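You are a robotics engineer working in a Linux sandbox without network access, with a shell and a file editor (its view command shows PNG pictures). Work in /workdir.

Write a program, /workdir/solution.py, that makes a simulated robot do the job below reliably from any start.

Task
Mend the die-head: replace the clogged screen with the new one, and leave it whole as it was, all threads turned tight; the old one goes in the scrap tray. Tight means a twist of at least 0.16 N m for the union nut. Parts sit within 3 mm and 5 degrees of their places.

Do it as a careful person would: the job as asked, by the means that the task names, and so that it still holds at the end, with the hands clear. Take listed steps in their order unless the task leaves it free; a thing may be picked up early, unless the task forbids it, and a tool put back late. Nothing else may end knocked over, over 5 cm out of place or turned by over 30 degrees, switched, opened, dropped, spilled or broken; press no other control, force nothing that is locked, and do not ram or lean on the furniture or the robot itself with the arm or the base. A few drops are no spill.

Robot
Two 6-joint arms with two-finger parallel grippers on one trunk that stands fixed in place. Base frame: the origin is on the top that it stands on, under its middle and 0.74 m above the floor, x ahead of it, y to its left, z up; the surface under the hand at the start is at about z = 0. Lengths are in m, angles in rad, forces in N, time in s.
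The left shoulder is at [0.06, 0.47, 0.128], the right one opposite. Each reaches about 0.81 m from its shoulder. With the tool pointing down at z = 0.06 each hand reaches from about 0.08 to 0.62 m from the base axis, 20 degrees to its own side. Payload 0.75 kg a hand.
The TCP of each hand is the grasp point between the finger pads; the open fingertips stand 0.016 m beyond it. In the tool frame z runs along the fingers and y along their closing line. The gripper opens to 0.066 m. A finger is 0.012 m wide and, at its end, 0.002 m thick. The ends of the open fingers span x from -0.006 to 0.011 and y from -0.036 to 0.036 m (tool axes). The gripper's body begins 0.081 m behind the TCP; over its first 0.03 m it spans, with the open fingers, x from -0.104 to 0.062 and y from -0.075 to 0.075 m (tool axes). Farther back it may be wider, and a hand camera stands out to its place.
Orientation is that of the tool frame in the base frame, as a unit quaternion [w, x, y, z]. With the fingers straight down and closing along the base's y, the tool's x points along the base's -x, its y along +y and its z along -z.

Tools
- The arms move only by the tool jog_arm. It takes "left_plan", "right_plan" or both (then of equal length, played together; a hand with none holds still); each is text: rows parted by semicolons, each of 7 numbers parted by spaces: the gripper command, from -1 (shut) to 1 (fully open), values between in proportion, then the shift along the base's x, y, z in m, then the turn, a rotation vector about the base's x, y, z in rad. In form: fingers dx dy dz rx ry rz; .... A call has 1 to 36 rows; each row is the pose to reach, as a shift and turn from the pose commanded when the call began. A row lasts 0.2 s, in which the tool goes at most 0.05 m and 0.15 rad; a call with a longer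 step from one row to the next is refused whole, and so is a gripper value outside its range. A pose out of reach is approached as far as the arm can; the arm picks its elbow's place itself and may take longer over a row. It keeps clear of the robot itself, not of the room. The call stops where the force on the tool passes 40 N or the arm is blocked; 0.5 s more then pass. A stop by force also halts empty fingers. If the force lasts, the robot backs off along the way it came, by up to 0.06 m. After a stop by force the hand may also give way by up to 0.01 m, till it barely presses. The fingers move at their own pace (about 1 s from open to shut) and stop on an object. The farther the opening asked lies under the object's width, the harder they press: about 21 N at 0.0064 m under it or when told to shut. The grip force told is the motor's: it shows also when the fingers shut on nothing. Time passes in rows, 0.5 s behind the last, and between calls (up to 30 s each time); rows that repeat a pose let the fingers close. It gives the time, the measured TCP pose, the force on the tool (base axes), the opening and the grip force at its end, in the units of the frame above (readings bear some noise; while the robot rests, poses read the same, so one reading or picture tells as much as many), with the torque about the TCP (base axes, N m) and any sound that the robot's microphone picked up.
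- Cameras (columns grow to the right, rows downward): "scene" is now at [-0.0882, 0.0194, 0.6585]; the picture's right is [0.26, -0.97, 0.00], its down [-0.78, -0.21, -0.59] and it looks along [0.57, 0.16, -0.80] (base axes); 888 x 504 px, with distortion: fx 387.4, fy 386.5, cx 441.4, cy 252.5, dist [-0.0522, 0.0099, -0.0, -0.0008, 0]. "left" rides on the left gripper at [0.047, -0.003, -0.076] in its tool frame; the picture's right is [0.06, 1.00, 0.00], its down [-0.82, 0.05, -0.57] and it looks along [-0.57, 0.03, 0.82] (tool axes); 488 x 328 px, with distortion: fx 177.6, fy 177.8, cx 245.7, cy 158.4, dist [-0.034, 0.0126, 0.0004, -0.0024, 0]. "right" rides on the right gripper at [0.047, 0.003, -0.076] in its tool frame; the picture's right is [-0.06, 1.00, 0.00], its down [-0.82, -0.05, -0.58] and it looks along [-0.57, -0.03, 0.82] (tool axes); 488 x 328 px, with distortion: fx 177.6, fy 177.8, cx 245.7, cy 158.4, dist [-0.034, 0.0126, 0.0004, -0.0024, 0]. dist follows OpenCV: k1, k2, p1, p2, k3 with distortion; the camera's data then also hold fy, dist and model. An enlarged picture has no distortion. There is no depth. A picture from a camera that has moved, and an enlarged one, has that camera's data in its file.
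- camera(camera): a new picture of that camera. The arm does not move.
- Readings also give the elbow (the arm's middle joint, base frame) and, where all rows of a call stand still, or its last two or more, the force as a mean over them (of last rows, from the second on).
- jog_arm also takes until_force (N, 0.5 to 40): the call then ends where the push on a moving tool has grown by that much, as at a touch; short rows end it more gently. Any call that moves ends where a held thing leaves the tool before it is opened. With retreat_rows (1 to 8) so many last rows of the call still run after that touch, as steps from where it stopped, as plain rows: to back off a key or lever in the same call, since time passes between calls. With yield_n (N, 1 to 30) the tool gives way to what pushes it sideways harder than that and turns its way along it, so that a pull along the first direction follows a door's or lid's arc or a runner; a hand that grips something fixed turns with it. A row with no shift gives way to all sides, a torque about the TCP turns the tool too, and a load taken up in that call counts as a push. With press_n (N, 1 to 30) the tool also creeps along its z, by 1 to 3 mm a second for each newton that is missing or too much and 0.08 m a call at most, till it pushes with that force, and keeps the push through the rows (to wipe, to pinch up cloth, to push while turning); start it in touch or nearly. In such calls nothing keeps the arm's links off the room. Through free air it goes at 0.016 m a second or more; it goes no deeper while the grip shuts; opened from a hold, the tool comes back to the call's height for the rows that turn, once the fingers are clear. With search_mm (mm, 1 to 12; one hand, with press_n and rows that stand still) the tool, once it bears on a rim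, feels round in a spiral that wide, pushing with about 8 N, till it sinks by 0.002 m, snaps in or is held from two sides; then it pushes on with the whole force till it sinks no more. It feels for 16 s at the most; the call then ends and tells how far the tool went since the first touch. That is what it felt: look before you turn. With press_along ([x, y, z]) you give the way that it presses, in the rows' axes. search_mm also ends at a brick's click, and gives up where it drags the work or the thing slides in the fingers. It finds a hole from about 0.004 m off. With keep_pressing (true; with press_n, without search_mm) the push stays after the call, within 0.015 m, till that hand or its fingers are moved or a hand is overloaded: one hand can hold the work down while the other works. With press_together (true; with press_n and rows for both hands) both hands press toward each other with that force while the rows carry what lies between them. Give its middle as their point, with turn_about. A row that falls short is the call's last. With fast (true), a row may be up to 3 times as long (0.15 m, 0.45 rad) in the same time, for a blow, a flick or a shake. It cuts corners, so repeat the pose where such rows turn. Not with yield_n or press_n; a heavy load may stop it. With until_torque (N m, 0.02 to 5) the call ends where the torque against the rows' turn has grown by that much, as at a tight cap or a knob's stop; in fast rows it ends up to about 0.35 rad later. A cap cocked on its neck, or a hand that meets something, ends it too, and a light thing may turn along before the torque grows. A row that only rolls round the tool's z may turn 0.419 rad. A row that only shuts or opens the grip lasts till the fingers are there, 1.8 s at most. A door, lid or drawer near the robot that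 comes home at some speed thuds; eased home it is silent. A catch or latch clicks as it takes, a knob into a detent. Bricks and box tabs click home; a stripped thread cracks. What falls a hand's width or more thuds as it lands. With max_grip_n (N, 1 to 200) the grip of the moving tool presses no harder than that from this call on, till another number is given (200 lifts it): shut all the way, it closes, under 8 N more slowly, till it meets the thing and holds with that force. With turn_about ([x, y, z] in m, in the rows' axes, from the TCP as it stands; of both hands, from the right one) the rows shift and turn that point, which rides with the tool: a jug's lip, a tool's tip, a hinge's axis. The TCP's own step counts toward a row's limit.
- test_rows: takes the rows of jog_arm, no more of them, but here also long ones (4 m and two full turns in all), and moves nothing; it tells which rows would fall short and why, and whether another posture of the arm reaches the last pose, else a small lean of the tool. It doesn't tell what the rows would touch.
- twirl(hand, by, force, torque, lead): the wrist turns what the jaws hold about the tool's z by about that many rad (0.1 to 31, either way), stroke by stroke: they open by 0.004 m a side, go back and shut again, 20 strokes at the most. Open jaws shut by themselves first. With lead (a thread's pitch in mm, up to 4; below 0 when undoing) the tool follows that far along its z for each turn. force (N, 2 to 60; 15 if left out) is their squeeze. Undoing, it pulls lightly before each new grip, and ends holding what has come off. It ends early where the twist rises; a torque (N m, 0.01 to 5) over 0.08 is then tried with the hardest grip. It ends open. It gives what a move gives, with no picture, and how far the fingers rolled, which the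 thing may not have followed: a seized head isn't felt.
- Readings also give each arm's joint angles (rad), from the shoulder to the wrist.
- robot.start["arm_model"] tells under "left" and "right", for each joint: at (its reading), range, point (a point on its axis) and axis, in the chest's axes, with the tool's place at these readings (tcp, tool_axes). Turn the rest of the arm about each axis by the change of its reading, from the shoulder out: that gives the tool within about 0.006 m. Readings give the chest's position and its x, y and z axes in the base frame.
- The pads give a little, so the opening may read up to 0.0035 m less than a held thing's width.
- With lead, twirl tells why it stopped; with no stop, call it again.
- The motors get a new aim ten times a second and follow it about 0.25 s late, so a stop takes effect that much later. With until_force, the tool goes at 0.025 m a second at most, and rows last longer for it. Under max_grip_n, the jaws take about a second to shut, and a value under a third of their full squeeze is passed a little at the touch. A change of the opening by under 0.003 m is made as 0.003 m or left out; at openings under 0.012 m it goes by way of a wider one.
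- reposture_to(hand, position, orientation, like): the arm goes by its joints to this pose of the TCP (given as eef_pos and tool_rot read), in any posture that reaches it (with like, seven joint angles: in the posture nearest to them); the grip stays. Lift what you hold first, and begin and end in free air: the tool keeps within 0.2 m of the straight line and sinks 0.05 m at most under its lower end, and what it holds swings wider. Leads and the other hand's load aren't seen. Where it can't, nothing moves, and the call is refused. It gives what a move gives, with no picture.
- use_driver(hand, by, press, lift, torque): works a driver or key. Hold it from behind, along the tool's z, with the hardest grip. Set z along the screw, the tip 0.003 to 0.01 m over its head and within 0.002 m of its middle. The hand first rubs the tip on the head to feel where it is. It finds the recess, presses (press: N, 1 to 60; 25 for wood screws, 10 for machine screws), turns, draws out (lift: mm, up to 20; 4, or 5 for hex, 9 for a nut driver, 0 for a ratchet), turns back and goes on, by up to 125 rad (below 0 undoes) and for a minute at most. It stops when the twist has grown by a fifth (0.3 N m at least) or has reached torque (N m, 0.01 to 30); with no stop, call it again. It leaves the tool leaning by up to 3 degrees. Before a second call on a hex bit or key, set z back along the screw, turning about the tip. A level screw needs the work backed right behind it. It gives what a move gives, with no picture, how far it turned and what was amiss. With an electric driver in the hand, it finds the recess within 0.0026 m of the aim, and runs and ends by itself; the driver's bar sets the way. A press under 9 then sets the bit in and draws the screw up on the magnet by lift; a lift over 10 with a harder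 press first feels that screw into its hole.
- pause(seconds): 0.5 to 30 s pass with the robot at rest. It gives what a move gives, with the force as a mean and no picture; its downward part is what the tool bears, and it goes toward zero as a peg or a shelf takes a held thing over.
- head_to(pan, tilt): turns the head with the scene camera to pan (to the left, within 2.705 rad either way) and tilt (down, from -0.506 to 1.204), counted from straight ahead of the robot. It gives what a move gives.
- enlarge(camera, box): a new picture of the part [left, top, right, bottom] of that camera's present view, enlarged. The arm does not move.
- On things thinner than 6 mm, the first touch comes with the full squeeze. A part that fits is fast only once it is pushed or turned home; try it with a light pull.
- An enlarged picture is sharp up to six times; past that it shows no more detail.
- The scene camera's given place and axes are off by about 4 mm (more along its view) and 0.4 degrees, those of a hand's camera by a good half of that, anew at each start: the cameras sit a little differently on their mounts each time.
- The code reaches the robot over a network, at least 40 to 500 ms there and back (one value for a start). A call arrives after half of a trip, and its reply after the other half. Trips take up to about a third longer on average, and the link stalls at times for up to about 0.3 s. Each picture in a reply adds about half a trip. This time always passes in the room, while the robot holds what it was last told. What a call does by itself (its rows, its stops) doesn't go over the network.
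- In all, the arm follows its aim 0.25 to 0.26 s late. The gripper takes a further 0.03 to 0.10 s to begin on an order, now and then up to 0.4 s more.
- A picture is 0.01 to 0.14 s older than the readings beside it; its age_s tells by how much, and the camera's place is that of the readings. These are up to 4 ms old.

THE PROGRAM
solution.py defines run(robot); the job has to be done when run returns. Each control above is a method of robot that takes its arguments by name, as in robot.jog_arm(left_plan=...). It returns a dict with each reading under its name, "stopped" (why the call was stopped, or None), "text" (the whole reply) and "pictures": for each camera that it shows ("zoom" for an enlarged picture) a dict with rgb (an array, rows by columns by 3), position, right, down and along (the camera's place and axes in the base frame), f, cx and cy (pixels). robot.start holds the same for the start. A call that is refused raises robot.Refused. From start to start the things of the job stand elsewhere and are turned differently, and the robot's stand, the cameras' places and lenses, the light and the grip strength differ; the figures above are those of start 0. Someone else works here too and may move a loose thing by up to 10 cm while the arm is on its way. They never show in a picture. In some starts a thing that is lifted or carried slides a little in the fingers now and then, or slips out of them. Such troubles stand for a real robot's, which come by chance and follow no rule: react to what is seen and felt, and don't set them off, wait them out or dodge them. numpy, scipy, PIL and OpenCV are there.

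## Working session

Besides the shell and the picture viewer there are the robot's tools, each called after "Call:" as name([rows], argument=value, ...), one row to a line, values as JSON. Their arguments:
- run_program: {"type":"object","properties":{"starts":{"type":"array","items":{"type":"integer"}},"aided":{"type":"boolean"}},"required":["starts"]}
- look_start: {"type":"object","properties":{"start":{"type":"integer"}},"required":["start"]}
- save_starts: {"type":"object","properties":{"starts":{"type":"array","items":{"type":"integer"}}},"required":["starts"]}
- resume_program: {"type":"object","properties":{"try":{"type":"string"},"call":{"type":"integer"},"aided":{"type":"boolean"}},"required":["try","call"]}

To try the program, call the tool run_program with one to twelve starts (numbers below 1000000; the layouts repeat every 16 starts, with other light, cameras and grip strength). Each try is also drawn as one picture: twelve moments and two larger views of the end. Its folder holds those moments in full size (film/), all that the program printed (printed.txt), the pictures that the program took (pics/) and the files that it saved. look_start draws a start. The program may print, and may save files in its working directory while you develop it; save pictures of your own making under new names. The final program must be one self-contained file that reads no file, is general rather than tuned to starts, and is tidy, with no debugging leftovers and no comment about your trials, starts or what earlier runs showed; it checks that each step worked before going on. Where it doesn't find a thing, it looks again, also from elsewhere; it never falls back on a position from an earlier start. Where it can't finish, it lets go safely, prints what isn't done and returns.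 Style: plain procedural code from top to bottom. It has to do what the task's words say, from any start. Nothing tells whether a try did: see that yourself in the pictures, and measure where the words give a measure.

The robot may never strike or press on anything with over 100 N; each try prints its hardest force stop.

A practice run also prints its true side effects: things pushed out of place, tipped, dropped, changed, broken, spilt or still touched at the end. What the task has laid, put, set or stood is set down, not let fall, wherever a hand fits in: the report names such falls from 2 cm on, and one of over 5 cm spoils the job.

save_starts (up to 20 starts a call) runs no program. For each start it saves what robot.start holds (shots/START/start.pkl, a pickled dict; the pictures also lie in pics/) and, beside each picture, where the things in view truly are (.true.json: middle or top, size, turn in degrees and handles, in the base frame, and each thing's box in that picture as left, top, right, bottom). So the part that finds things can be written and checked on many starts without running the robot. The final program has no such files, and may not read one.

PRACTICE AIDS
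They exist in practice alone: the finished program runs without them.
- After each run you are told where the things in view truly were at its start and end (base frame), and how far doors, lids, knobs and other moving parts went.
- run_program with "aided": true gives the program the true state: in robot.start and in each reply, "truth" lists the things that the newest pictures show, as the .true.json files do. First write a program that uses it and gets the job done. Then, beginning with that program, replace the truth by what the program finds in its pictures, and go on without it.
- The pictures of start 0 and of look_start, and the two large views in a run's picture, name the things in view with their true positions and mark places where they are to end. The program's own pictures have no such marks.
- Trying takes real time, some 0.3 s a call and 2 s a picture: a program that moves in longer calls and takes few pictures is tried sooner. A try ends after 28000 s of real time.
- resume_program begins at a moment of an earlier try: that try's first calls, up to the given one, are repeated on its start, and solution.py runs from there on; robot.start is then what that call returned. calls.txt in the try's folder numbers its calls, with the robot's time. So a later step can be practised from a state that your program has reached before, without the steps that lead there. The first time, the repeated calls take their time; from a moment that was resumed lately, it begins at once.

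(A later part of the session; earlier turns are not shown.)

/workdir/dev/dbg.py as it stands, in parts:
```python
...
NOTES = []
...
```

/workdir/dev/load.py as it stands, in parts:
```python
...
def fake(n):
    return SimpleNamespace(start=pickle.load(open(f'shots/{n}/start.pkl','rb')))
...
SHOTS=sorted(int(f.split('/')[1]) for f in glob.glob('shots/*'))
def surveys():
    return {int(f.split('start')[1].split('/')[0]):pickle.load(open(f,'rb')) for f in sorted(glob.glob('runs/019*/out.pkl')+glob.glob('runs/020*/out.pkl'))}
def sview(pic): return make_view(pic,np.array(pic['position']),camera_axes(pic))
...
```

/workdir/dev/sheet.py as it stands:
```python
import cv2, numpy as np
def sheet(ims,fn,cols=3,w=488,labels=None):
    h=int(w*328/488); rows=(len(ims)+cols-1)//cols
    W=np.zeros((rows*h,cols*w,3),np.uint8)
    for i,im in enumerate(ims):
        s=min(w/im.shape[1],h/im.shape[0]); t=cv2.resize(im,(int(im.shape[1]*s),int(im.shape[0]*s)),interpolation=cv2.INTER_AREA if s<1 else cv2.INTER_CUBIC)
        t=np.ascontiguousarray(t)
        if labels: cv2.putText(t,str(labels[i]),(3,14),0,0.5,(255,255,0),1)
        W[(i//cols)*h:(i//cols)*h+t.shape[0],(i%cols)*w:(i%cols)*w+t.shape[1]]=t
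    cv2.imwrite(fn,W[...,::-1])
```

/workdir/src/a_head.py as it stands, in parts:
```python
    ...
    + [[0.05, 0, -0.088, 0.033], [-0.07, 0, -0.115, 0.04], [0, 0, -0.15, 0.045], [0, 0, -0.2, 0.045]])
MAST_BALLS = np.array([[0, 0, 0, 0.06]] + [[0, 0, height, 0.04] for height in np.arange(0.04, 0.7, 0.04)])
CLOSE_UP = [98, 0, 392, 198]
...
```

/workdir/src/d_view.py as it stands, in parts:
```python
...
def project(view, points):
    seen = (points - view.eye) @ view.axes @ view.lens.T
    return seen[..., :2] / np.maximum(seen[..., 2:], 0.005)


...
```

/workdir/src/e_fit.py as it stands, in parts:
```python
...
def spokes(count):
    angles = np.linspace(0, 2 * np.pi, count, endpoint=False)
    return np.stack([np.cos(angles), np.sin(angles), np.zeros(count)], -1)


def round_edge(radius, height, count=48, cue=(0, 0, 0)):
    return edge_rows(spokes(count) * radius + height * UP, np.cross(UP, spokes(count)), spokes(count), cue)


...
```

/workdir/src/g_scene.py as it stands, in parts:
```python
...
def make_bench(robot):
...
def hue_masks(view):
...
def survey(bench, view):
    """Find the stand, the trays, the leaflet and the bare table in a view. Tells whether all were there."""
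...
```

```bash
cd /workdir && cat src/f_sight.py src/g_scene.py; cat dev/t4.py; cat dev/load.py; cat dev/dbg.py
```

```text
# ---------------------------------------------------------------- looking with a hand's camera

def look(arm, box=CLOSE_UP):
    """A view in the tool frame."""
    if box is None:
        picture = arm.robot.camera(camera=arm.hand)["pictures"][arm.hand]
    else:
        picture = arm.robot.enlarge(camera=arm.hand, box=box)["pictures"]["zoom"]
    dev_look(arm, picture)  # DEV
    return make_view(picture, arm.eye, arm.eye_axes)


def past_the_hand(arm, view):
    """The view with the fingers and what they hold masked out."""
    view = SimpleNamespace(**{**vars(view), "usable": view.usable.copy()})
    for side in (-1, 1):
        rays = finger_corners(arm, side) - view.eye
        rays /= rays @ view.axes[:, 2:]
        rays[[0, -1]] += 8 * (rays[[0, -1]] - rays[[1, -2]])
        hide(view, view.eye + rays)
    if arm.held:
        rims = np.vstack([round_edge(*rim)[:, :3] for rim in arm.held.shape.profile])
        hide(view, arm.hold[0] + rims @ arm.hold[1].T, 5)
    return view


def sight_fingers(arm):
    """Find where the camera truly sits from the fingers in its picture."""
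    rows = finger_outline(arm)
    guesses = [(np.array([x, y, 0]), LEVEL) for x in (-0.003, 0.003) for y in (-0.003, 0.003)]
    pose, support = best_fit(look(arm), lambda eye: rows, guesses, [0.01] * 3 + [1e-5] * 3, 0.08)
    dbg("fingers", arm.hand, pose[0] * 1000, round(support, 2))  # DEV
    if support > 0.6:
        arm.eye = arm.eye - pose[0]
    return support > 0.6


def sight_slab(arm, view, slab, radius=0.015):
    """Find the stand or a tray. As it lies flat on the table, it also tells the hand's height and tilt."""
    view = past_the_hand(arm, view)
    pose = to_tool(arm, (slab.place, slab.axes))
    guesses = [(place, pose[1]) for place in likely_places(view, slab.outline, pose, radius, 0.004, 3)]
    pose, support = best_fit(view, slab.outline, guesses, [0.03] * 3 + [arm.doubt] * 2 + [0.1], 0.06)
    if support < 0.65:
        dbg("no slab", slab.name, support)  # DEV
        return False
    waist = turn(heading_to(arm, arm.read_place) * UP)
    righting = turn(np.cross(from_tool(arm, pose)[1][:, 2], UP) @ waist)
    arm.twist, arm.doubt = turn_between(righting @ turn(arm.twist), LEVEL), 0.01
    arm.rise -= from_tool(arm, pose)[0][2]
    slab.place, slab.axes = from_tool(arm, pose)
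    dbg("  slab", slab.place * 1000, "rise %.1f" % (arm.rise * 1000), np.degrees(arm.twist), round(support, 2))  # DEV
    return True


def sight_part(arm, view, part, radius):
    """Find a part that stands near where it was last seen."""
    outline = partial(part_outline, part.shape)
    pose = to_tool(arm, (part.place, LEVEL))
    guesses = [(place, pose[1]) for place in likely_places(view, outline, pose, radius, 0.0015, 5)]
    pose, support = best_fit(view, outline, guesses, [0.005] * 3 + [0.015, 0.015, 1e-4], 0.02)
    if support < 0.5:
        dbg("no part", part.name, support)  # DEV
        return False
    part.place = from_tool(arm, pose)[0]
    dbg("  part", part.name, part.place * 1000, round(support, 2))  # DEV
    return True


def sight_held(arm, view):
    """Find how the held part sits between the fingers, in which it may have slid or swung."""
    foot, axes = arm.hold
    guesses = [(PINCH + turn([0, swing, 0]) @ (foot - PINCH - slide * axes[:, 2]), turn([0, swing, 0]) @ axes)
               for swing in (0, -0.1, 0.1) for slide in (0, 0.004)]
    pose, support = best_fit(view, partial(part_outline, arm.held.shape), guesses, [0.005] * 3 + [0.06, 0.06, 1e-4], 0.025)
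    dbg("  held", pose[0] * 1000, np.degrees(pose[1][:2, 2]), round(support, 2))  # DEV
    if support < 0.4:
        return False
    arm.hold = pose
    return True


# ---------------------------------------------------------------- looking over the table

def make_slab(name, hue, half, outline):
    return SimpleNamespace(name=name, hue=hue, half=np.array(half), outline=outline, shape=None,
                           place=None, axes=LEVEL, grain=0.004, least_support=0.6)


def make_tray(name, hue, cue):
    return make_slab(name, hue, (0.08, 0.1), partial(slab_outline, (0.08, 0.1), 0.0005, cue))


def make_part(name, shape, seat, mounted=True):
    return SimpleNamespace(name=name, shape=shape, seat=seat, mounted=mounted, outline=partial(part_outline, shape),
                           place=seat * UP if mounted else None, axes=LEVEL, grain=0.0015, least_support=0.5)


def make_bench(robot):
    bench = SimpleNamespace(
        robot=robot, left=make_arm(robot, "left"), right=make_arm(robot, "right"),
        stand=make_slab("die-head", "teal", (0.075, 0.065), stand_outline),
        scrap=make_tray("scrap tray", "red", (-0.3, 0.9, 0.1)), spares=make_tray("spares tray", "green", (0.9, -0.2, 0)),
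        old=make_part("clogged screen", DISC, 0.034), new=make_part("new screen", DISC, 0.034, mounted=False),
        plate=make_part("breaker plate", DISC, 0.05), die=make_part("strand die", DIE, 0.066),
        nut=make_part("union nut", NUT, NUT_FREE), leaflet=np.zeros((0, 3)), bare=np.zeros((0, 3)))
    bench.nut.place = NUT_HOME * UP
    bench.parts = [bench.old, bench.new, bench.plate, bench.die, bench.nut]
    return bench


def note_pose(bench, thing, place, axes):
    """Note where a thing is. What is mounted on the stand goes with it."""
    thing.place = np.r_[place[:2], thing.place[2] if thing.shape else 0]
    if not thing.shape:
        thing.axes = turn(np.arctan2(axes[1, 0], axes[0, 0]) * UP)
    if thing is bench.stand:
        for part in bench.parts:
            if part.mounted:
                part.place = np.r_[place[:2], part.place[2]]


def beyond_edge(slab, places):
    """How far places lie outside a slab's edge; below zero inside it."""
    return (abs((places - slab.place) @ slab.axes)[..., :2] - slab.half).max(-1)


def ground(bench, place):
    """The height of what a part would stand on at this place."""
    if beyond_edge(bench.stand, place) < 0:
        return SLAB_HEIGHT
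    return TRAY_FLOOR if min(beyond_edge(tray, place) for tray in (bench.scrap, bench.spares)) < 0 else 0.0


def scene_view(robot, about=None):
    """The scene camera's view, or an enlarged part of it about a place."""
    picture = robot.camera(camera="scene")["pictures"]["scene"]
    view = make_view(picture, np.array(picture["position"]), camera_axes(picture))
    if about is not None:
        size = np.array(view.usable.shape[::-1])
        middle = np.clip(project(view, about), size / 6, size * 5 / 6)
        box = np.r_[middle - size / 6, middle + size / 6].round().astype(int).tolist()
        picture = robot.enlarge(camera="scene", box=box)["pictures"]["zoom"]
        view = make_view(picture, np.array(picture["position"]), camera_axes(picture))
    dev_scene(picture)  # DEV
    return view


def table_grid(step):
    return np.stack(np.meshgrid(np.arange(-0.2, 0.8, step), np.arange(-0.8, 0.8, step), [0.0]), -1).reshape(-1, 3)


def hue_masks(view):
    logs = np.log(view.rgb + 8)
    warm = sample(logs, project(view, table_grid(0.02))[None])[0]
    wood = np.median(warm[(warm[:, 0] > warm[:, 1] - 0.03) & (warm[:, 1] > warm[:, 2] + 0.1)], axis=0)
    hue = (logs - wood)[..., [0, 2]] - (logs - wood)[..., [1]]
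    nearest = np.argmin([norm((hue - each) * [1, 2]) for each in HUES.values()], axis=0)
    masks = {name: (nearest == index) & (view.usable > 0) for index, name in enumerate(HUES)}
    masks["paper"] &= logs[..., 1] > wood[1] - 0.6
    masks["wood"] &= logs[..., 1] > wood[1] - 1.0
    return {name: mask.astype(np.uint8) for name, mask in masks.items()}


def patches(mask):
    """The borders of a mask's patches, the largest first."""
    mask = cv2.morphologyEx(mask, cv2.MORPH_OPEN, np.ones((3, 3)))
    borders = cv2.findContours(mask, cv2.RETR_EXTERNAL, cv2.CHAIN_APPROX_NONE)[0]
    return [border[:, 0] for border in sorted(borders, key=cv2.contourArea, reverse=True)]


def find_leaflet(view, paper, wood):
    """Points on the leaflet's board, found by laying its silhouette over what is paper."""
    worth = cv2.resize(paper - wood.astype(np.float32), None, fx=0.25, fy=0.25, interpolation=cv2.INTER_AREA)

    def placed(corners, guess):
        return corners @ turn(guess[2] * UP).T + np.r_[guess[:2], 0]

    def covered(guess):
        cover = np.zeros(worth.shape, np.uint8)
        for face in project(view, placed(np.array([LEAFLET_FOOT, LEAFLET_BOARD]), guess)):
            cv2.fillConvexPoly(cover, (4 * np.clip(face, -9000, 9000) - 6).astype(np.int32), 1, shift=4)
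        return worth[cover > 0].sum()

    def climb(guess):
        for step in (0.08, 0.04, 0.04, 0.02, 0.02, 0.02, 0.01, 0.01, 0.01, 0.005, 0.005):
            moves = np.diag([step, step, 3 * step])
            guess = max([guess, *(guess + moves), *(guess - moves)], key=covered)
        return guess

    pixels = np.argwhere(worth > 0.9)[:, ::-1] * 4
    if len(pixels) < 60:
        return np.zeros((0, 3))
    middle = np.median(on_level(view, pixels, 0.02), axis=0)[:2]
    best = max((climb(np.r_[middle, yaw]) for yaw in np.arange(12) * np.pi / 6), key=covered)
    board = placed(LEAFLET_BOARD, best)
    across, up = np.meshgrid(np.linspace(0, 1, 17), np.linspace(0, 1, 13))
    return board[0] + across.reshape(-1, 1) * (board[1] - board[0]) + up.reshape(-1, 1) * (board[3] - board[0])


def find_slab(view, mask, slab):
    """The pose of the stand or of a tray, from the patches of its hue."""
    guesses = []
    for border in patches(mask)[:6]:
        middle, size, angle = cv2.minAreaRect(on_level(view, border, SLAB_HEIGHT / 2)[:, :2].astype(np.float32))
        if 0.08 < max(size) < 0.3:
            guesses += [(np.r_[middle, 0], turn(np.radians(angle + more) * UP)) for more in (0, 90)]
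    pose, support = best_fit(view, slab.outline, guesses, [0.03, 0.03, 1e-4, 1e-4, 1e-4, 0.3], 0.02)
    dbg("scene", slab.name, pose and pose[0] * 1000, round(support, 2))  # DEV
    return pose if support > slab.least_support else None


def survey(bench, view):
    """Find the stand, the trays, the leaflet and the bare table in a view. Tells whether all were there."""
    masks = hue_masks(view)
    table = np.zeros_like(view.usable)
    for border in patches(masks["wood"])[:1]:
        cv2.fillConvexPoly(table, cv2.convexHull(border), 1)
    mast = np.vstack([round_edge(0.06, 0)[:, :3], round_edge(0.04, 0.55)[:, :3]])
    cv2.fillConvexPoly(table, hull_of(view, mast), 0)
    bench.leaflet = find_leaflet(view, masks["paper"] & table, masks["wood"])
    wood = cv2.morphologyEx(masks["wood"], cv2.MORPH_CLOSE, np.ones((9, 9)))
    grid = table_grid(0.02)
    about = project(view, grid[:, None] + 0.04 * np.vstack([spokes(8), [0, 0, 0]]))
    bench.bare = grid[sample(wood, about, cv2.INTER_NEAREST).all(1)]
    if len(bench.leaflet):
        cv2.fillConvexPoly(table, hull_of(view, bench.leaflet), 0)
    for slab in (bench.stand, bench.scrap, bench.spares):
        pose = find_slab(view, masks[slab.hue] & table, slab)
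        if pose is None:
            return False
        note_pose(bench, slab, *pose)
    return True


exec(open('dev/load.py').read())
S=surveys(); ims=[]
for n,o in S.items():
    b=make_bench(fake(n)); v=sview(o['scene']); t0=time.time(); NOTES.clear(); ok=survey(b,v); T=o['truth']
    def err(s,k): return ((s.place-T[k]['centre'])[:2]*1e3, round((np.degrees(np.arctan2(s.axes[1,0],s.axes[0,0]))-T[k]['yaw']+90)%180-90)) if k in T and 'centre' in T[k] and s.place is not None else None
    le=None
    if 'die head leaflet' in T:
        t=T['die head leaflet']; B=LEAFLET_BOARD@turn(np.radians(t['yaw']-90)*UP).T+np.r_[t['centre'][:2],0]; le=round(1e3*max(norm(b.leaflet-c).min() for c in B))
    z=sview(o['zoom']); G=[(p,LEVEL) for p in likely_places(z,b.new.outline,(b.spares.place+.004*UP,LEVEL),.12,.0015,5)]
    F=sorted([best_fit(z,b.new.outline,[g],[.005,.005,1e-4,.01,.01,1e-4],.004) for g in G],key=lambda f:-f[1])
    print(n,ok,'%.1fs'%(time.time()-t0),err(b.stand,'die head stand'),err(b.spares,'spares tray'),[x.split()[-1] for x in NOTES],'leaf',le,'new',(F[0][0][0]-T['new screen']['centre'])[:2]*1e3,['%.2f'%f[1] for f in F])
    im=np.clip(v.rgb,0,255).astype(np.uint8).copy()
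    for P,c in((b.leaflet,(255,0,0)),(b.bare,(0,0,255))):
        for u in project(v,P).astype(int): cv2.circle(im,tuple(u.tolist()),1,c,-1)
    if n in(23,29,45,61,19,21): ims.append(im)
sheet(ims,'my/a.png',2,800)
import sys,glob,pickle; sys.path.insert(0,'dev')
for f in sorted(glob.glob('src/*.py')): exec(open(f).read())
exec(open('dev/dbg.py').read())
from sheet import sheet
def fake(n):
    return SimpleNamespace(start=pickle.load(open(f'shots/{n}/start.pkl','rb')))
def oldview(l,hidef=True):
    pic=l['pic']; v=make_view(pic,pic['position'],camera_axes(pic))
    if hidef and l['tag']!='scene': hide_fingers(v,SimpleNamespace(opening=l['opening']),l['tool'])
    return v
def overlay(v,items,s=2,mask=True):
    im=v.rgb.copy()
    if mask: im[v.usable==0,2]+=35
    im=cv2.resize(np.clip(im,0,255).astype(np.uint8),None,fx=s,fy=s,interpolation=cv2.INTER_CUBIC)
    for (outline,(p,R)),col in zip(items,((255,0,0),(0,255,0),(255,255,0),(255,0,255),(0,255,255))*4):
        for u,w in project(v,p+outline((v.eye-p)@R)[:,:3]@R.T):
            if abs(u)<3000 and abs(w)<3000: cv2.circle(im,(int(((u+.5)*s-.5)*16),int(((w+.5)*s-.5)*16)),18,col,-1,cv2.LINE_AA,4)
    return im
import json
def truth(n):
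    T={}
    for f in glob.glob(f'shots/{n}/pics/*.true.json'):
        d=json.load(open(f)); d=d if isinstance(d,list) else d.get('things',d)
        for t in d:
            if 'centre' in t: T[t['name']]=t
    return T
SHOTS=sorted(int(f.split('/')[1]) for f in glob.glob('shots/*'))
def surveys():
    return {int(f.split('start')[1].split('/')[0]):pickle.load(open(f,'rb')) for f in sorted(glob.glob('runs/019*/out.pkl')+glob.glob('runs/020*/out.pkl'))}
def sview(pic): return make_view(pic,np.array(pic['position']),camera_axes(pic))
def hview(l): return make_view(l['pic'],l['arm'].eye,l['arm'].eye_axes)
def logs(r): return pickle.load(open(f'runs/{r}/log.pkl','rb'))
import pickle, time
np.set_printoptions(precision=1, suppress=True, linewidth=200)
LOG = []
TRUTH = {}
NOTES = []
CALLS = [0]
def dbg(*a): NOTES.append('[%d] ' % CALLS[0] + ' '.join(str(x) for x in a))
def save_log():
    pickle.dump(LOG, open('log.pkl', 'wb')); open('notes.txt', 'w').write('\n'.join(NOTES) + '\n')
def plain(x): return SimpleNamespace(**{k: v for k, v in vars(x).items() if k not in ('robot', 'reply', 'outline')})
def dev_look(arm, picture): LOG.append(dict(call=CALLS[0], pic=dict(picture), arm=pickle.loads(pickle.dumps(plain(arm))), truth=dict(TRUTH)))
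def tr(*names):
    dbg('    truth', [(n, t.get('centre'), t.get('yaw'), t.get('tilt')) for n, t in TRUTH.items() if any(k in n for k in names)])
def st(arm, tag):
    r = arm.reply; h = arm.hand
    dbg(tag, 't', r['t'], 'p', tool_pose(arm)[0] * 1e3, 'tilt', np.degrees(tool_pose(arm)[1][:2, 2]), 'F', r[h + '_contact_force'], 'T', r[h + '_torque'], 'open', arm.opening, r[h + '_gripper_force'], 'lag', (inverse(arm, *arm.order, arm.q) - arm.q) * 1e3, r['stopped'], [l for l in r['text'].split('\n') if not l.startswith(('left_', 'right_', 'chest', 'head', 't:', 'left joints', 'right joints'))])
class Spy:
    def __init__(s, robot):
        s.robot = robot; s.start = robot.start; s.Refused = robot.Refused
        for t in robot.start.get('truth') or []: TRUTH[t['name']] = t
    def __getattr__(s, name):
        def call(**k):
            CALLS[0] += 1
            r = getattr(s.robot, name)(**k)
            for t in r.get('truth') or []: TRUTH[t['name']] = t
            odd = [l for l in r['text'].split('\n') if 'sound' in l.lower() or 'heard' in l.lower()]
            if r.get('stopped') or odd: dbg('!!', name, r.get('stopped'), odd)
            return r
        return call
def keep(name, **k): pickle.dump({n: plain(v) for n, v in k.items()}, open(name + '.pkl', 'wb')); dbg('KEPT', name)
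def dev_scene(picture): LOG.append(dict(call=CALLS[0], pic=dict(picture), arm=None, truth=dict(TRUTH)))
```

```bash
cd /workdir && cat dev/e8lib.py; echo ------; cat dev/e8.py; echo -----; cat dev/e10.py; echo ----; cat dev/e11.py; echo ----; cat dev/e12.py; echo
```

```text
def grip_pose(foot, axes, height): return foot + height * UP - axes @ PINCH, axes
def travel(arm, place, axes, z):
    p, R = tool_pose(arm)
    move(arm, [(np.r_[p[:2], z], R)], .015); move(arm, [(np.r_[place[:2], z], axes), (place, axes)], .03)
def pick(arm, part, z):
    R = pointing_down(heading_to(arm, part.place)); top = part.shape.profile[-1][1]
    travel(arm, *grip_pose(part.place, R, top + .04), z); sight_part(arm, look(arm, None), part, .04)
    for h, tol in ((top + .005, .003), (part.shape.grip_height, .001)):
        for k in range(4):
            settle(arm, *grip_pose(part.place, R, h), tol * .8); sight_part(arm, look(arm), part, .008)
            e = grip_pose(part.place, R, h)[0] - tool_pose(arm)[0]; dbg('pick err', e * 1e3)
            if norm(e[:2]) < tol and abs(e[2]) < 2 * tol: break
    arm.hold = to_tool(arm, (part.place, LEVEL)); dbg('expected', arm.hold[0] * 1e3); set_fingers(arm, 0); arm.held = part; arm.load = part.shape.weight; st(arm, 'shut')
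    p, R = tool_pose(arm); move(arm, [(p + .03 * UP, R)], .006); st(arm, 'up'); sight_held(arm, look(arm)); tr(part.name)
def carry_pose(arm, foot):
    R = pointing_down(heading_to(arm, foot)); z = (R @ arm.hold[1])[:, 2]; R = turn(np.cross(z, UP)) @ R
    return foot - R @ arm.hold[0], R
def release(arm):
    arm.load = 0; arm.held = None
    send(arm, [forward(arm, arm.q + sag_and_friction(arm, arm.read_place)[0])[:2]] * 2); st(arm, 'relaxed')
    set_fingers(arm, arm.opening + .012); st(arm, 'open')
def insert(arm, stand, seat, z, hs=(.02, .009)):
    part = arm.held
    travel(arm, *carry_pose(arm, stand.place + (seat + hs[0] + .01) * UP), z)
    def see():
        v = look(arm); sight_held(arm, v); sight_slab(arm, v, stand); f, A = from_tool(arm, arm.hold); e = f - stand.place - seat * UP
        dbg('ins err', e * 1e3, np.degrees(A[:2, 2])); tr(part.name, 'stand'); return e
    see()
    for h in hs:
        for k in range(4):
            settle(arm, *carry_pose(arm, stand.place + (seat + h) * UP), .0006)
            if norm(see()[:2]) < (.0008 if h < .015 else .002): break
    move(arm, [carry_pose(arm, stand.place + (seat - .003) * UP)], .002); st(arm, 'in'); see()
    release(arm); p, R = tool_pose(arm); move(arm, [(p + .04 * UP, R)], .008); set_fingers(arm, 1); look(arm); tr(part.name, 'stand')
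def restore(robot, fn):
    S = pickle.load(open(fn, 'rb')); arm = S['arm']; arm.robot = robot; take_readings(arm, robot.pause(seconds=.5)); S['stand'].outline = stand_outline
    return S
def roll(arm, by, rise=0, step=.3, **o):
    n = int(np.ceil(abs(by) / step)); p, R = arm.order; c = p + R @ PINCH
    return send(arm, [(c + rise * UP * k / n - R @ turn(UP * by * k / n) @ PINCH, R @ turn(UP * by * k / n)) for k in range(1, n + 1)], **o)
------
def grip_pose(foot, axes, height): return foot + height * UP - axes @ PINCH, axes
def travel(arm, place, axes, z):
    p, R = tool_pose(arm)
    move(arm, [(np.r_[p[:2], z], R)], .015); move(arm, [(np.r_[place[:2], z], axes), (place, axes)], .03)
def pick(arm, part, z):
    R = pointing_down(heading_to(arm, part.place)); top = part.shape.profile[-1][1]
    travel(arm, *grip_pose(part.place, R, top + .04), z); sight_part(arm, look(arm, None), part, .04)
    for h, tol in ((top + .005, .003), (part.shape.grip_height, .001)):
        for k in range(4):
            settle(arm, *grip_pose(part.place, R, h), tol * .8); sight_part(arm, look(arm), part, .008)
            e = grip_pose(part.place, R, h)[0] - tool_pose(arm)[0]; dbg('pick err', e * 1e3)
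            if norm(e[:2]) < tol and abs(e[2]) < 2 * tol: break
    arm.hold = to_tool(arm, (part.place, LEVEL)); dbg('expected', arm.hold[0] * 1e3); set_fingers(arm, 0); arm.held = part; arm.load = part.shape.weight; st(arm, 'shut')
    p, R = tool_pose(arm); move(arm, [(p + .03 * UP, R)], .006); st(arm, 'up'); sight_held(arm, look(arm)); tr(part.name)
def carry_pose(arm, foot):
    R = pointing_down(heading_to(arm, foot)); z = (R @ arm.hold[1])[:, 2]; R = turn(np.cross(z, UP)) @ R
    return foot - R @ arm.hold[0], R
def release(arm):
    arm.load = 0; arm.held = None
    send(arm, [forward(arm, arm.q + sag_and_friction(arm, arm.read_place)[0])[:2]] * 2); st(arm, 'relaxed')
    set_fingers(arm, arm.opening + .012); st(arm, 'open')
def insert(arm, stand, seat, z, hs=(.02, .009)):
    part = arm.held
    travel(arm, *carry_pose(arm, stand.place + (seat + hs[0] + .01) * UP), z)
    def see():
        v = look(arm); sight_held(arm, v); sight_slab(arm, v, stand); f, A = from_tool(arm, arm.hold); e = f - stand.place - seat * UP
        dbg('ins err', e * 1e3, np.degrees(A[:2, 2])); tr(part.name, 'stand'); return e
    see()
    for h in hs:
        for k in range(4):
            settle(arm, *carry_pose(arm, stand.place + (seat + h) * UP), .0006)
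            if norm(see()[:2]) < (.0008 if h < .015 else .002): break
    move(arm, [carry_pose(arm, stand.place + (seat - .003) * UP)], .002); st(arm, 'in'); see()
    release(arm); p, R = tool_pose(arm); move(arm, [(p + .04 * UP, R)], .008); set_fingers(arm, 1); look(arm); tr(part.name, 'stand')
def run(robot):
    robot = Spy(robot); CALLS[0] = 183
    arm = make_arm(SimpleNamespace(start=pickle.load(open('/workdir/shots/2/start.pkl', 'rb'))), 'left'); arm.robot = robot
    take_readings(arm, robot.pause(seconds=.5)); anchor(arm)
    stand = SimpleNamespace(name='stand', place=np.array([.4385, .2493, 0]), axes=turn(np.radians(49) * UP), outline=stand_outline)
    P = {n: SimpleNamespace(name=n, shape=s, place=np.array(p)) for n, s, p in (('clogged', DISC, [.395, .566, 0]), ('plate', DISC, [.346, .486, 0]), ('strand die', DIE, [.366, .402, 0]), ('nut', NUT, [.446, .425, 0]))}
    try:
        sight_fingers(arm); sight_slab(arm, look(arm, None), stand, .05); sight_slab(arm, look(arm), stand)
        for n, seat, z in (('clogged', .034, .11), ('plate', .05, .11), ('strand die', .066, .13)):
            pick(arm, P[n], z); insert(arm, stand, seat, z)
        keep('stack', arm=arm, stand=stand, nut=P['nut'])
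    finally: save_log()
-----
def run(robot):
    robot = Spy(robot); CALLS[0] = 337
    S = restore(robot, '/workdir/runs/014_start2/on.pkl'); arm, stand, nut = S['arm'], S['stand'], S['nut']
    try:
        nut.place = stand.place + .03 * UP; R0 = pointing_down(heading_to(arm, stand.place))
        def see():
            v = look(arm); sight_slab(arm, v, stand); sight_part(arm, v, nut, .005); tr('nut', 'stand'); dbg('rel', to_tool(arm, (stand.place + .07 * UP, LEVEL))[0] * 1e3)
        settle(arm, *grip_pose(stand.place, R0, .07), .001); roll(arm, -1.6)
        for k in range(5):
            st(arm, 'back'); see(); set_fingers(arm, 0); st(arm, 'shut'); roll(arm, 3.2, -.0013); st(arm, 'turned'); set_fingers(arm, 1); see(); roll(arm, -3.2)
        keep('five', arm=arm, stand=stand, nut=nut)
        for k in range(3):
            set_fingers(arm, 0)
            for j in range(32):
                roll(arm, .1, -.00004, .03); r = arm.reply; dbg(j, 'q %.3f' % arm.q[5], 'lag %.1f' % ((inverse(arm, *arm.order, arm.q) - arm.q)[5] * 1e3), r['left_torque'], r['left_contact_force'], arm.opening)
                if abs(r['left_torque'][2]) > .2: look(arm); tr('nut', 'stand'); st(arm, 'x'); S['n'] = S.get('n', 0) + 1
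                if S.get('n', 0) > 12: return
            set_fingers(arm, 1); see(); roll(arm, -3.2)
    finally: save_log()
----
def run(robot):
    robot = Spy(robot); CALLS[0] = 485
    S = restore(robot, '/workdir/runs/015_start2/five.pkl'); arm, stand, nut = S['arm'], S['stand'], S['nut']
    try:
        anchor(arm); nut.place = stand.place + .022 * UP; R0 = pointing_down(heading_to(arm, stand.place))
        for h in (.13, .095, .07):
            settle(arm, *grip_pose(stand.place, R0, h), .001); look(arm); look(arm, None)
        set_fingers(arm, 0)
        for j in range(20):
            roll(arm, .04, 0, .02); r = arm.reply; dbg(j, 'q %.3f' % arm.q[5], r['left_torque'], r['left_contact_force'], arm.opening)
            if j % 3 == 2: look(arm); tr('nut', 'stand')
        set_fingers(arm, 1); settle(arm, *grip_pose(stand.place, R0, h), .001); set_fingers(arm, 0)
        for j in range(14):
            roll(arm, -.05, 0, .02); r = arm.reply; dbg(j, 'q %.3f' % arm.q[5], r['left_torque'], r['left_contact_force'], arm.opening)
            if j % 3 == 2: look(arm); tr('nut', 'stand')
    finally: save_log()
----
def run(robot):
    robot = Spy(robot); out = {}
    try:
        for hand, side in (('left', 1), ('right', -1)):
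            arm = make_arm(robot, hand); anchor(arm); h = .3 * side
            move(arm, arc(arm, tool_pose(arm), (arm.shoulder * [1, 1, 0] + turn(h * UP) @ [.26, 0, .22], pointing_down(h))))
            sight_fingers(arm); st(arm, 'rest')
        robot.head_to(pan=0, tilt=1.15); pic = robot.camera(camera='scene')['pictures']['scene']; out['scene'] = dict(pic)
        v = make_view(pic, pic['position'], camera_axes(pic)); u, w = project(v, np.array(TRUTH['spares tray' if 'spares tray' in TRUTH else 'new screen']['centre']))
        out['zoom'] = dict(robot.enlarge(camera='scene', box=[int(u - 111), int(w - 63), int(u + 111), int(w + 63)])['pictures']['zoom']); out['truth'] = dict(TRUTH)
        pickle.dump(out, open('out.pkl', 'wb'))
    finally: save_log()
```

```bash
cd /workdir && cat > dev/t5.py <<'E'
exec(open('dev/load.py').read())
S=surveys(); ims=[]
for n,o in S.items():
    b=make_bench(fake(n)); v=sview(o['scene']); NOTES.clear(); ok=survey(b,v)
    print(n,ok,NOTES)
E
python dev/t5.py
```

```text
16 False ['[0] scene die-head [513.9 281.   -0. ] 0.6']
17 False ['[0] scene die-head [477.4 272.9  -0. ] 0.09']
18 False ['[0] scene die-head [426.8 271.2  -0. ] 0.44']
19 False ['[0] scene die-head [515.2 266.8  -0. ] 0.19']
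20 False ['[0] scene die-head [565.2 267.9  -0. ] 0.86', '[0] scene scrap tray None 0.0']
21 False ['[0] scene die-head [549.1 303.8  -0. ] 0.22']
22 False ['[0] scene die-head [445.7 268.4   0. ] 0.25']
23 False ['[0] scene die-head [475.7 306.    0. ] 0.86', '[0] scene scrap tray None 0.0']
24 False ['[0] scene die-head [457.2 240.5  -0. ] 0.86', '[0] scene scrap tray None 0.0']
25 False ['[0] scene die-head [419.6 250.2  -0. ] 0.61', '[0] scene scrap tray None 0.0']
26 False ['[0] scene die-head [411.1 247.3   0. ] 0.24']
27 False ['[0] scene die-head [441.6 283.8  -0. ] 0.22']
28 False ['[0] scene die-head [487.7 286.1  -0. ] 0.22']
29 False ['[0] scene die-head [ 65.6 251.4  -0. ] 0.89', '[0] scene scrap tray [132.3 132.1   0. ] 0.06']
30 False ['[0] scene die-head [478.4 270.5  -0. ] 0.85', '[0] scene scrap tray None 0.0']
31 False ['[0] scene die-head [494.2 277.   -0. ] 0.2']
45 False ['[0] scene die-head [ 68.9 255.1   0. ] 0.87', '[0] scene scrap tray [133.2 141.6   0. ] 0.07']
61 False ['[0] scene die-head [ 66.2 255.4  -0. ] 0.91', '[0] scene scrap tray [139.1 146.2   0. ] 0.06']
```

```bash
cd /workdir && cat > dev/t5.py <<'E'
exec(open('dev/load.py').read())
S=surveys(); ims=[]
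for n in (17,20,29):
    o=S[n]; v=sview(o['scene']); m=hue_masks(v)
    im=np.zeros(v.rgb.shape,np.uint8)
    for k,c in dict(wood=(120,100,60),paper=(255,255,255),teal=(0,200,200),red=(255,0,0),green=(0,255,0)).items(): im[m[k]>0]=c
    ims+=[np.clip(v.rgb,0,255).astype(np.uint8),im]
sheet(ims,'my/a.png',2,800)
E
python dev/t5.py
```

```text
(no output)
```

View /workdir/my/a.png

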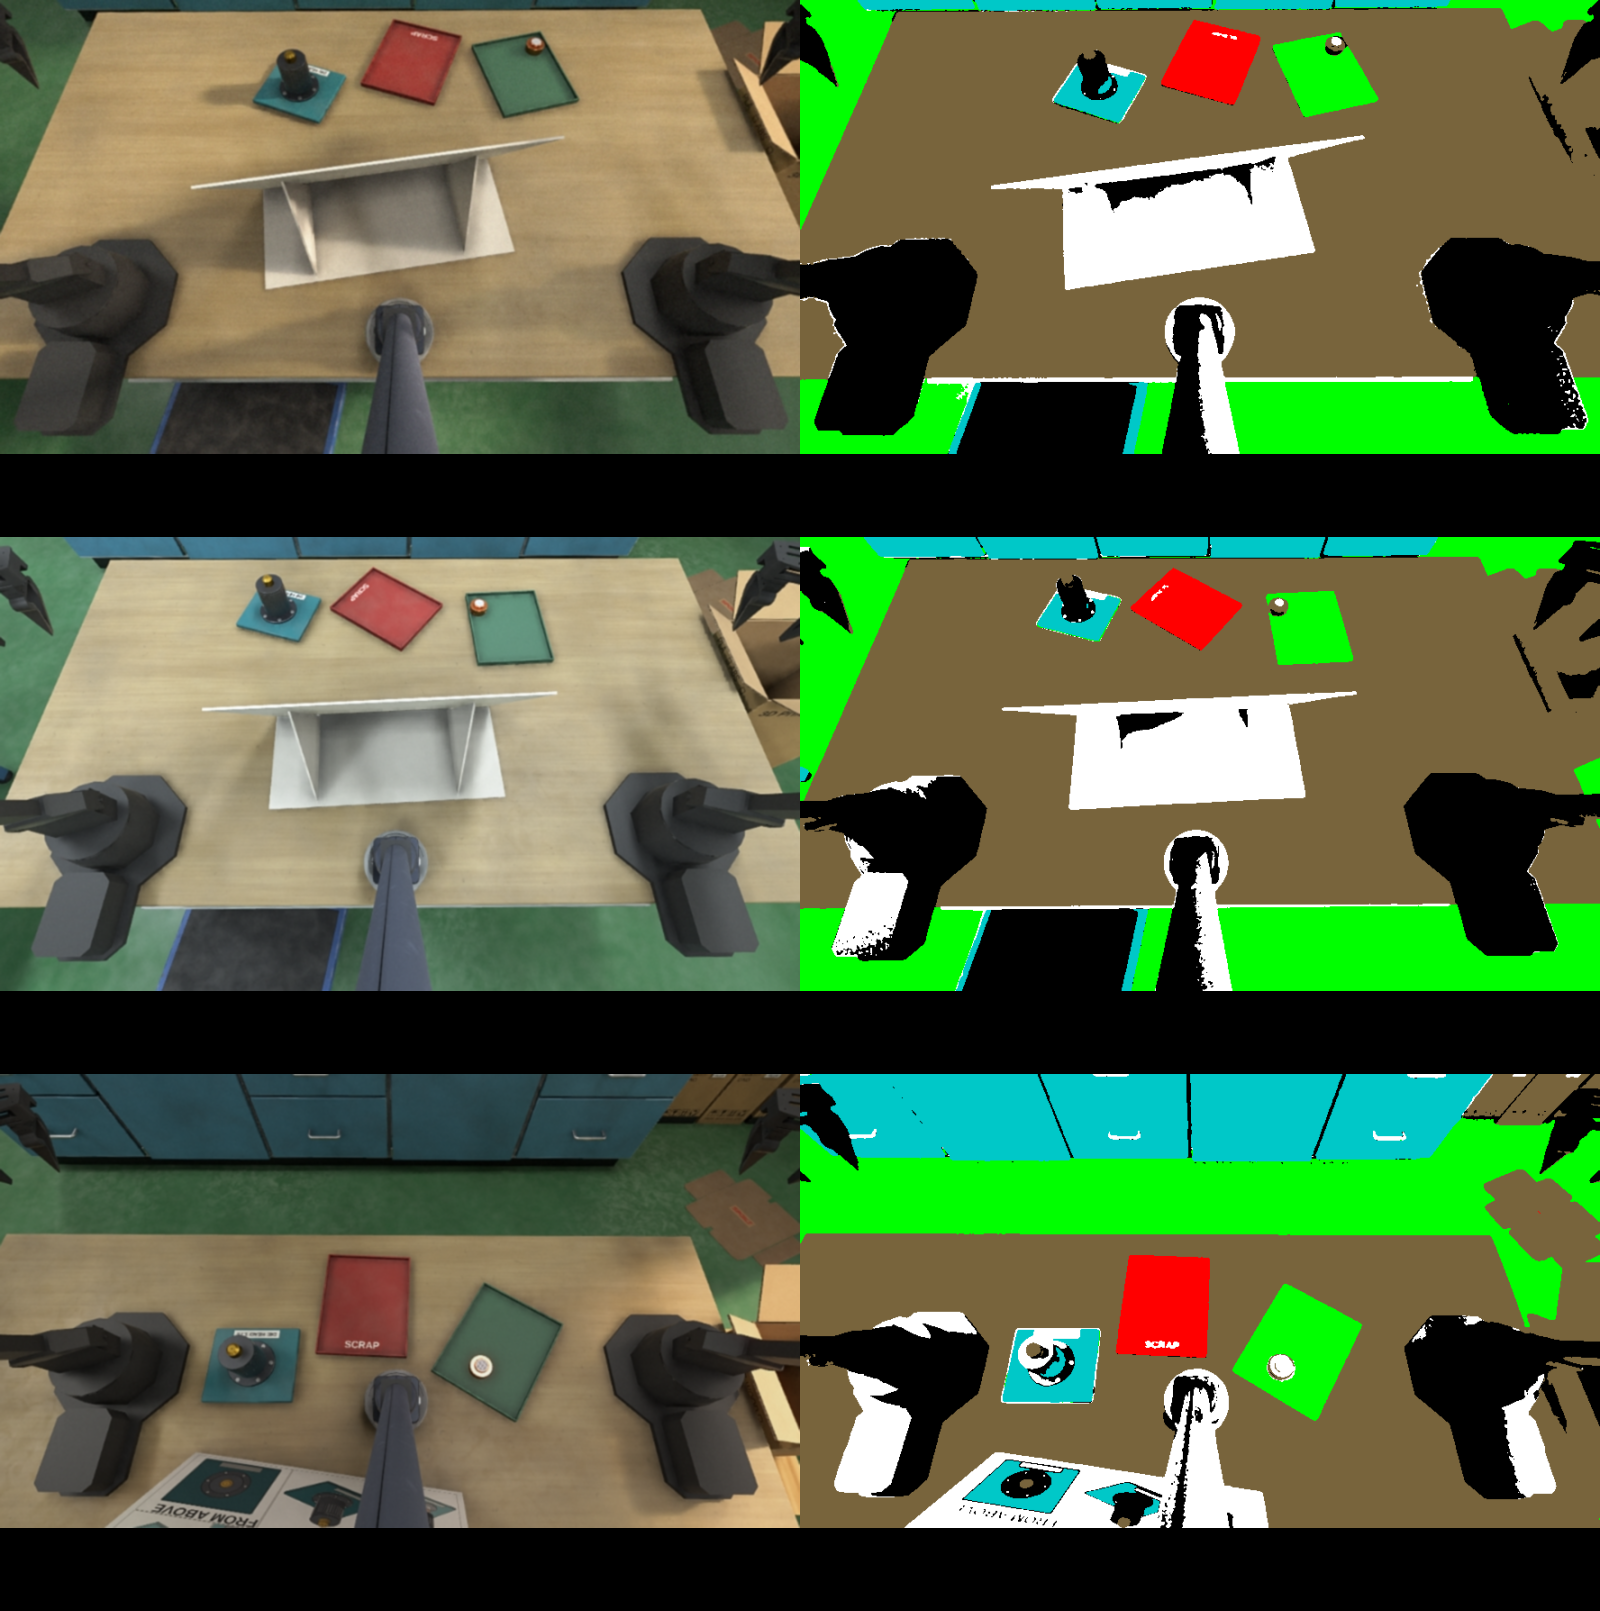

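```bash
cd /workdir && cat > dev/t5.py <<'E'
exec(open('dev/load.py').read())
S=surveys(); ims=[]
for n in (17,20,29,45):
    o=S[n]; v=sview(o['scene']); print(v.eye*1e3)
    im=np.clip(v.rgb,0,255).astype(np.uint8).copy()
    for z in np.arange(0,.5,.04):
        for u in project(v,round_edge(.045 if z==0 else .025,z)[:,:3]+[-.25*z,0,0]).astype(int): cv2.circle(im,tuple(u.tolist()),1,(255,0,0),-1)
    ims.append(im[250:,250:650])
sheet(ims,'my/a.png',2,700)
for n in SHOTS[:6]:
    s=fake(n).start; print(np.array(s['pictures']['scene']['position'])*1e3,s['head pan, tilt'])
E
python dev/t5.py; ls runs/019_start29 runs/020*/ | head -30
```

```text
[-100.1    0.1  643.9]
[-100.1   -0.1  643.8]
[-100.     0.1  643.8]
[-100.     0.1  643.8]
[-88.2  19.4 658.5] [0.264, 0.934]
[-91.5 -16.7 654.1] [-0.239, 0.997]
[-82.    6.4 664. ] [0.082, 0.862]
[-72.2   2.3 681.6] [0.026, 0.651]
[-79.9   5.8 667. ] [0.072, 0.824]
[-74.7  -7.9 675.9] [-0.093, 0.714]
runs/020_start28/:
calls.txt
film
film.png
log.pkl
notes.txt
out.pkl
pics
printed.txt
solution.py

runs/020_start29/:
calls.txt
film
film.png
log.pkl
notes.txt
out.pkl
pics
printed.txt
solution.py

runs/020_start30/:
calls.txt
film
film.png
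log.pkl
notes.txt
out.pkl
picsls: cannot access 'runs/019_start29': No such file or directory
```

View /workdir/my/a.png

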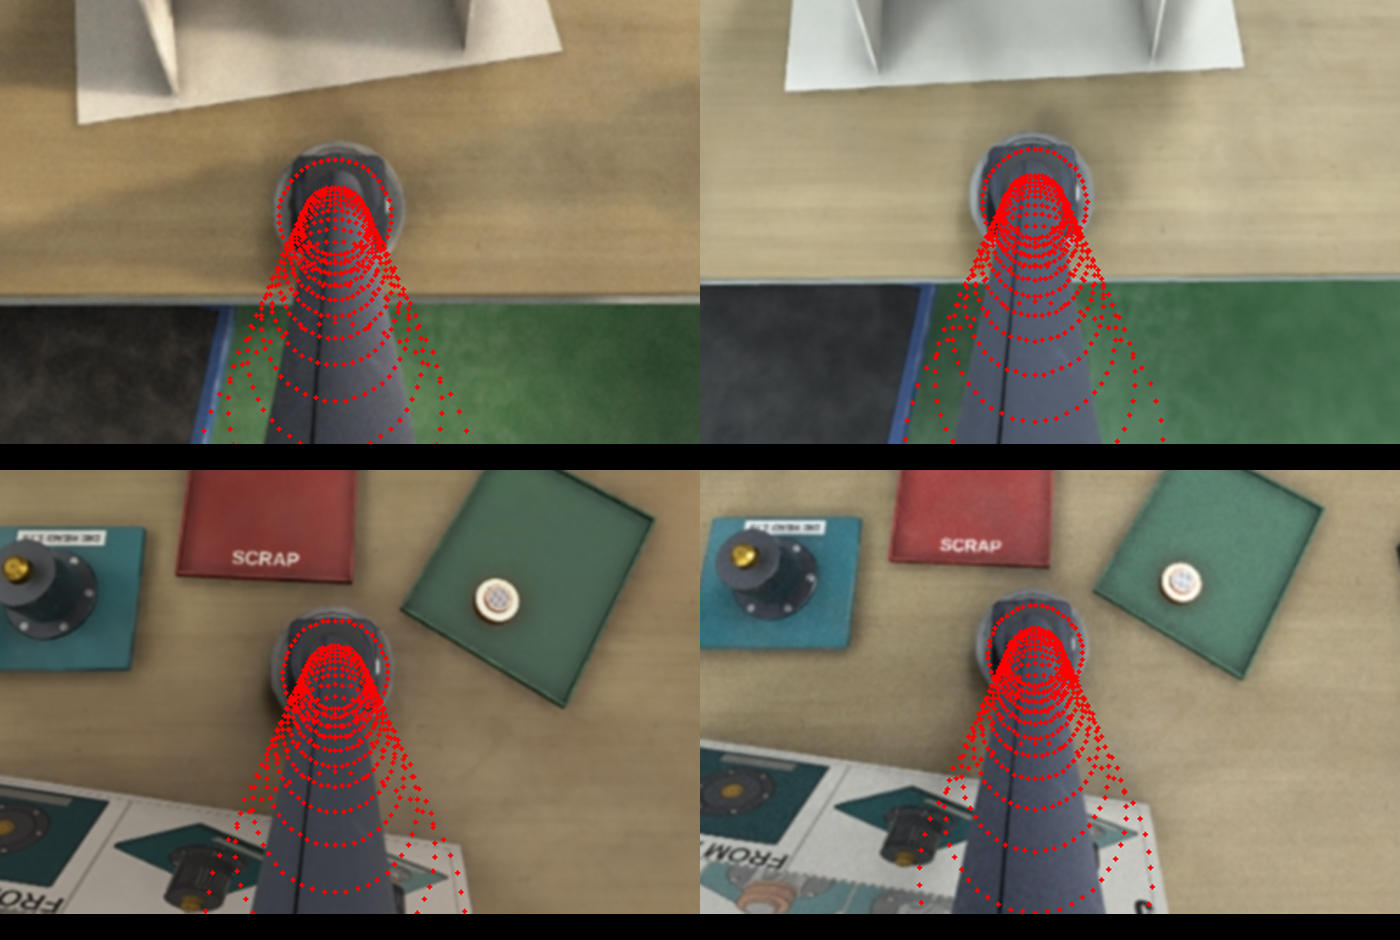

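```bash
cd /workdir && python - <<'E'
import re
def sub(f,a,b):
    s=open(f).read(); assert a in s,(f,a); open(f,'w').write(s.replace(a,b))
sub('src/a_head.py','[[0, 0, height, 0.04] for height','[[-0.25 * height, 0, height, 0.035] for height')
sub('src/g_scene.py','''    mast = np.vstack([round_edge(0.06, 0)[:, :3], round_edge(0.04, 0.55)[:, :3]])
''','''    mast = np.vstack([ball[:3] + ball[3] * spokes(12) for ball in MAST_BALLS[:14]])
''')
E
cat > dev/sub.py <<'E'
def sub(f,a,b):
    f='/workdir/'+f; s=open(f).read(); assert s.count(a)==1,(f,a,s.count(a)); open(f,'w').write(s.replace(a,b))
E
python dev/t4.py
```

```text
Traceback (most recent call last):
  File "/workdir/dev/t4.py", line 9, in <module>
    z=sview(o['zoom']); G=[(p,LEVEL) for p in likely_places(z,b.new.outline,(b.spares.place+.004*UP,LEVEL),.12,.0015,5)]
                                                                             ~~~~~~~~~~~~~~^~~~~~~~
TypeError: unsupported operand type(s) for +: 'NoneType' and 'float'
```

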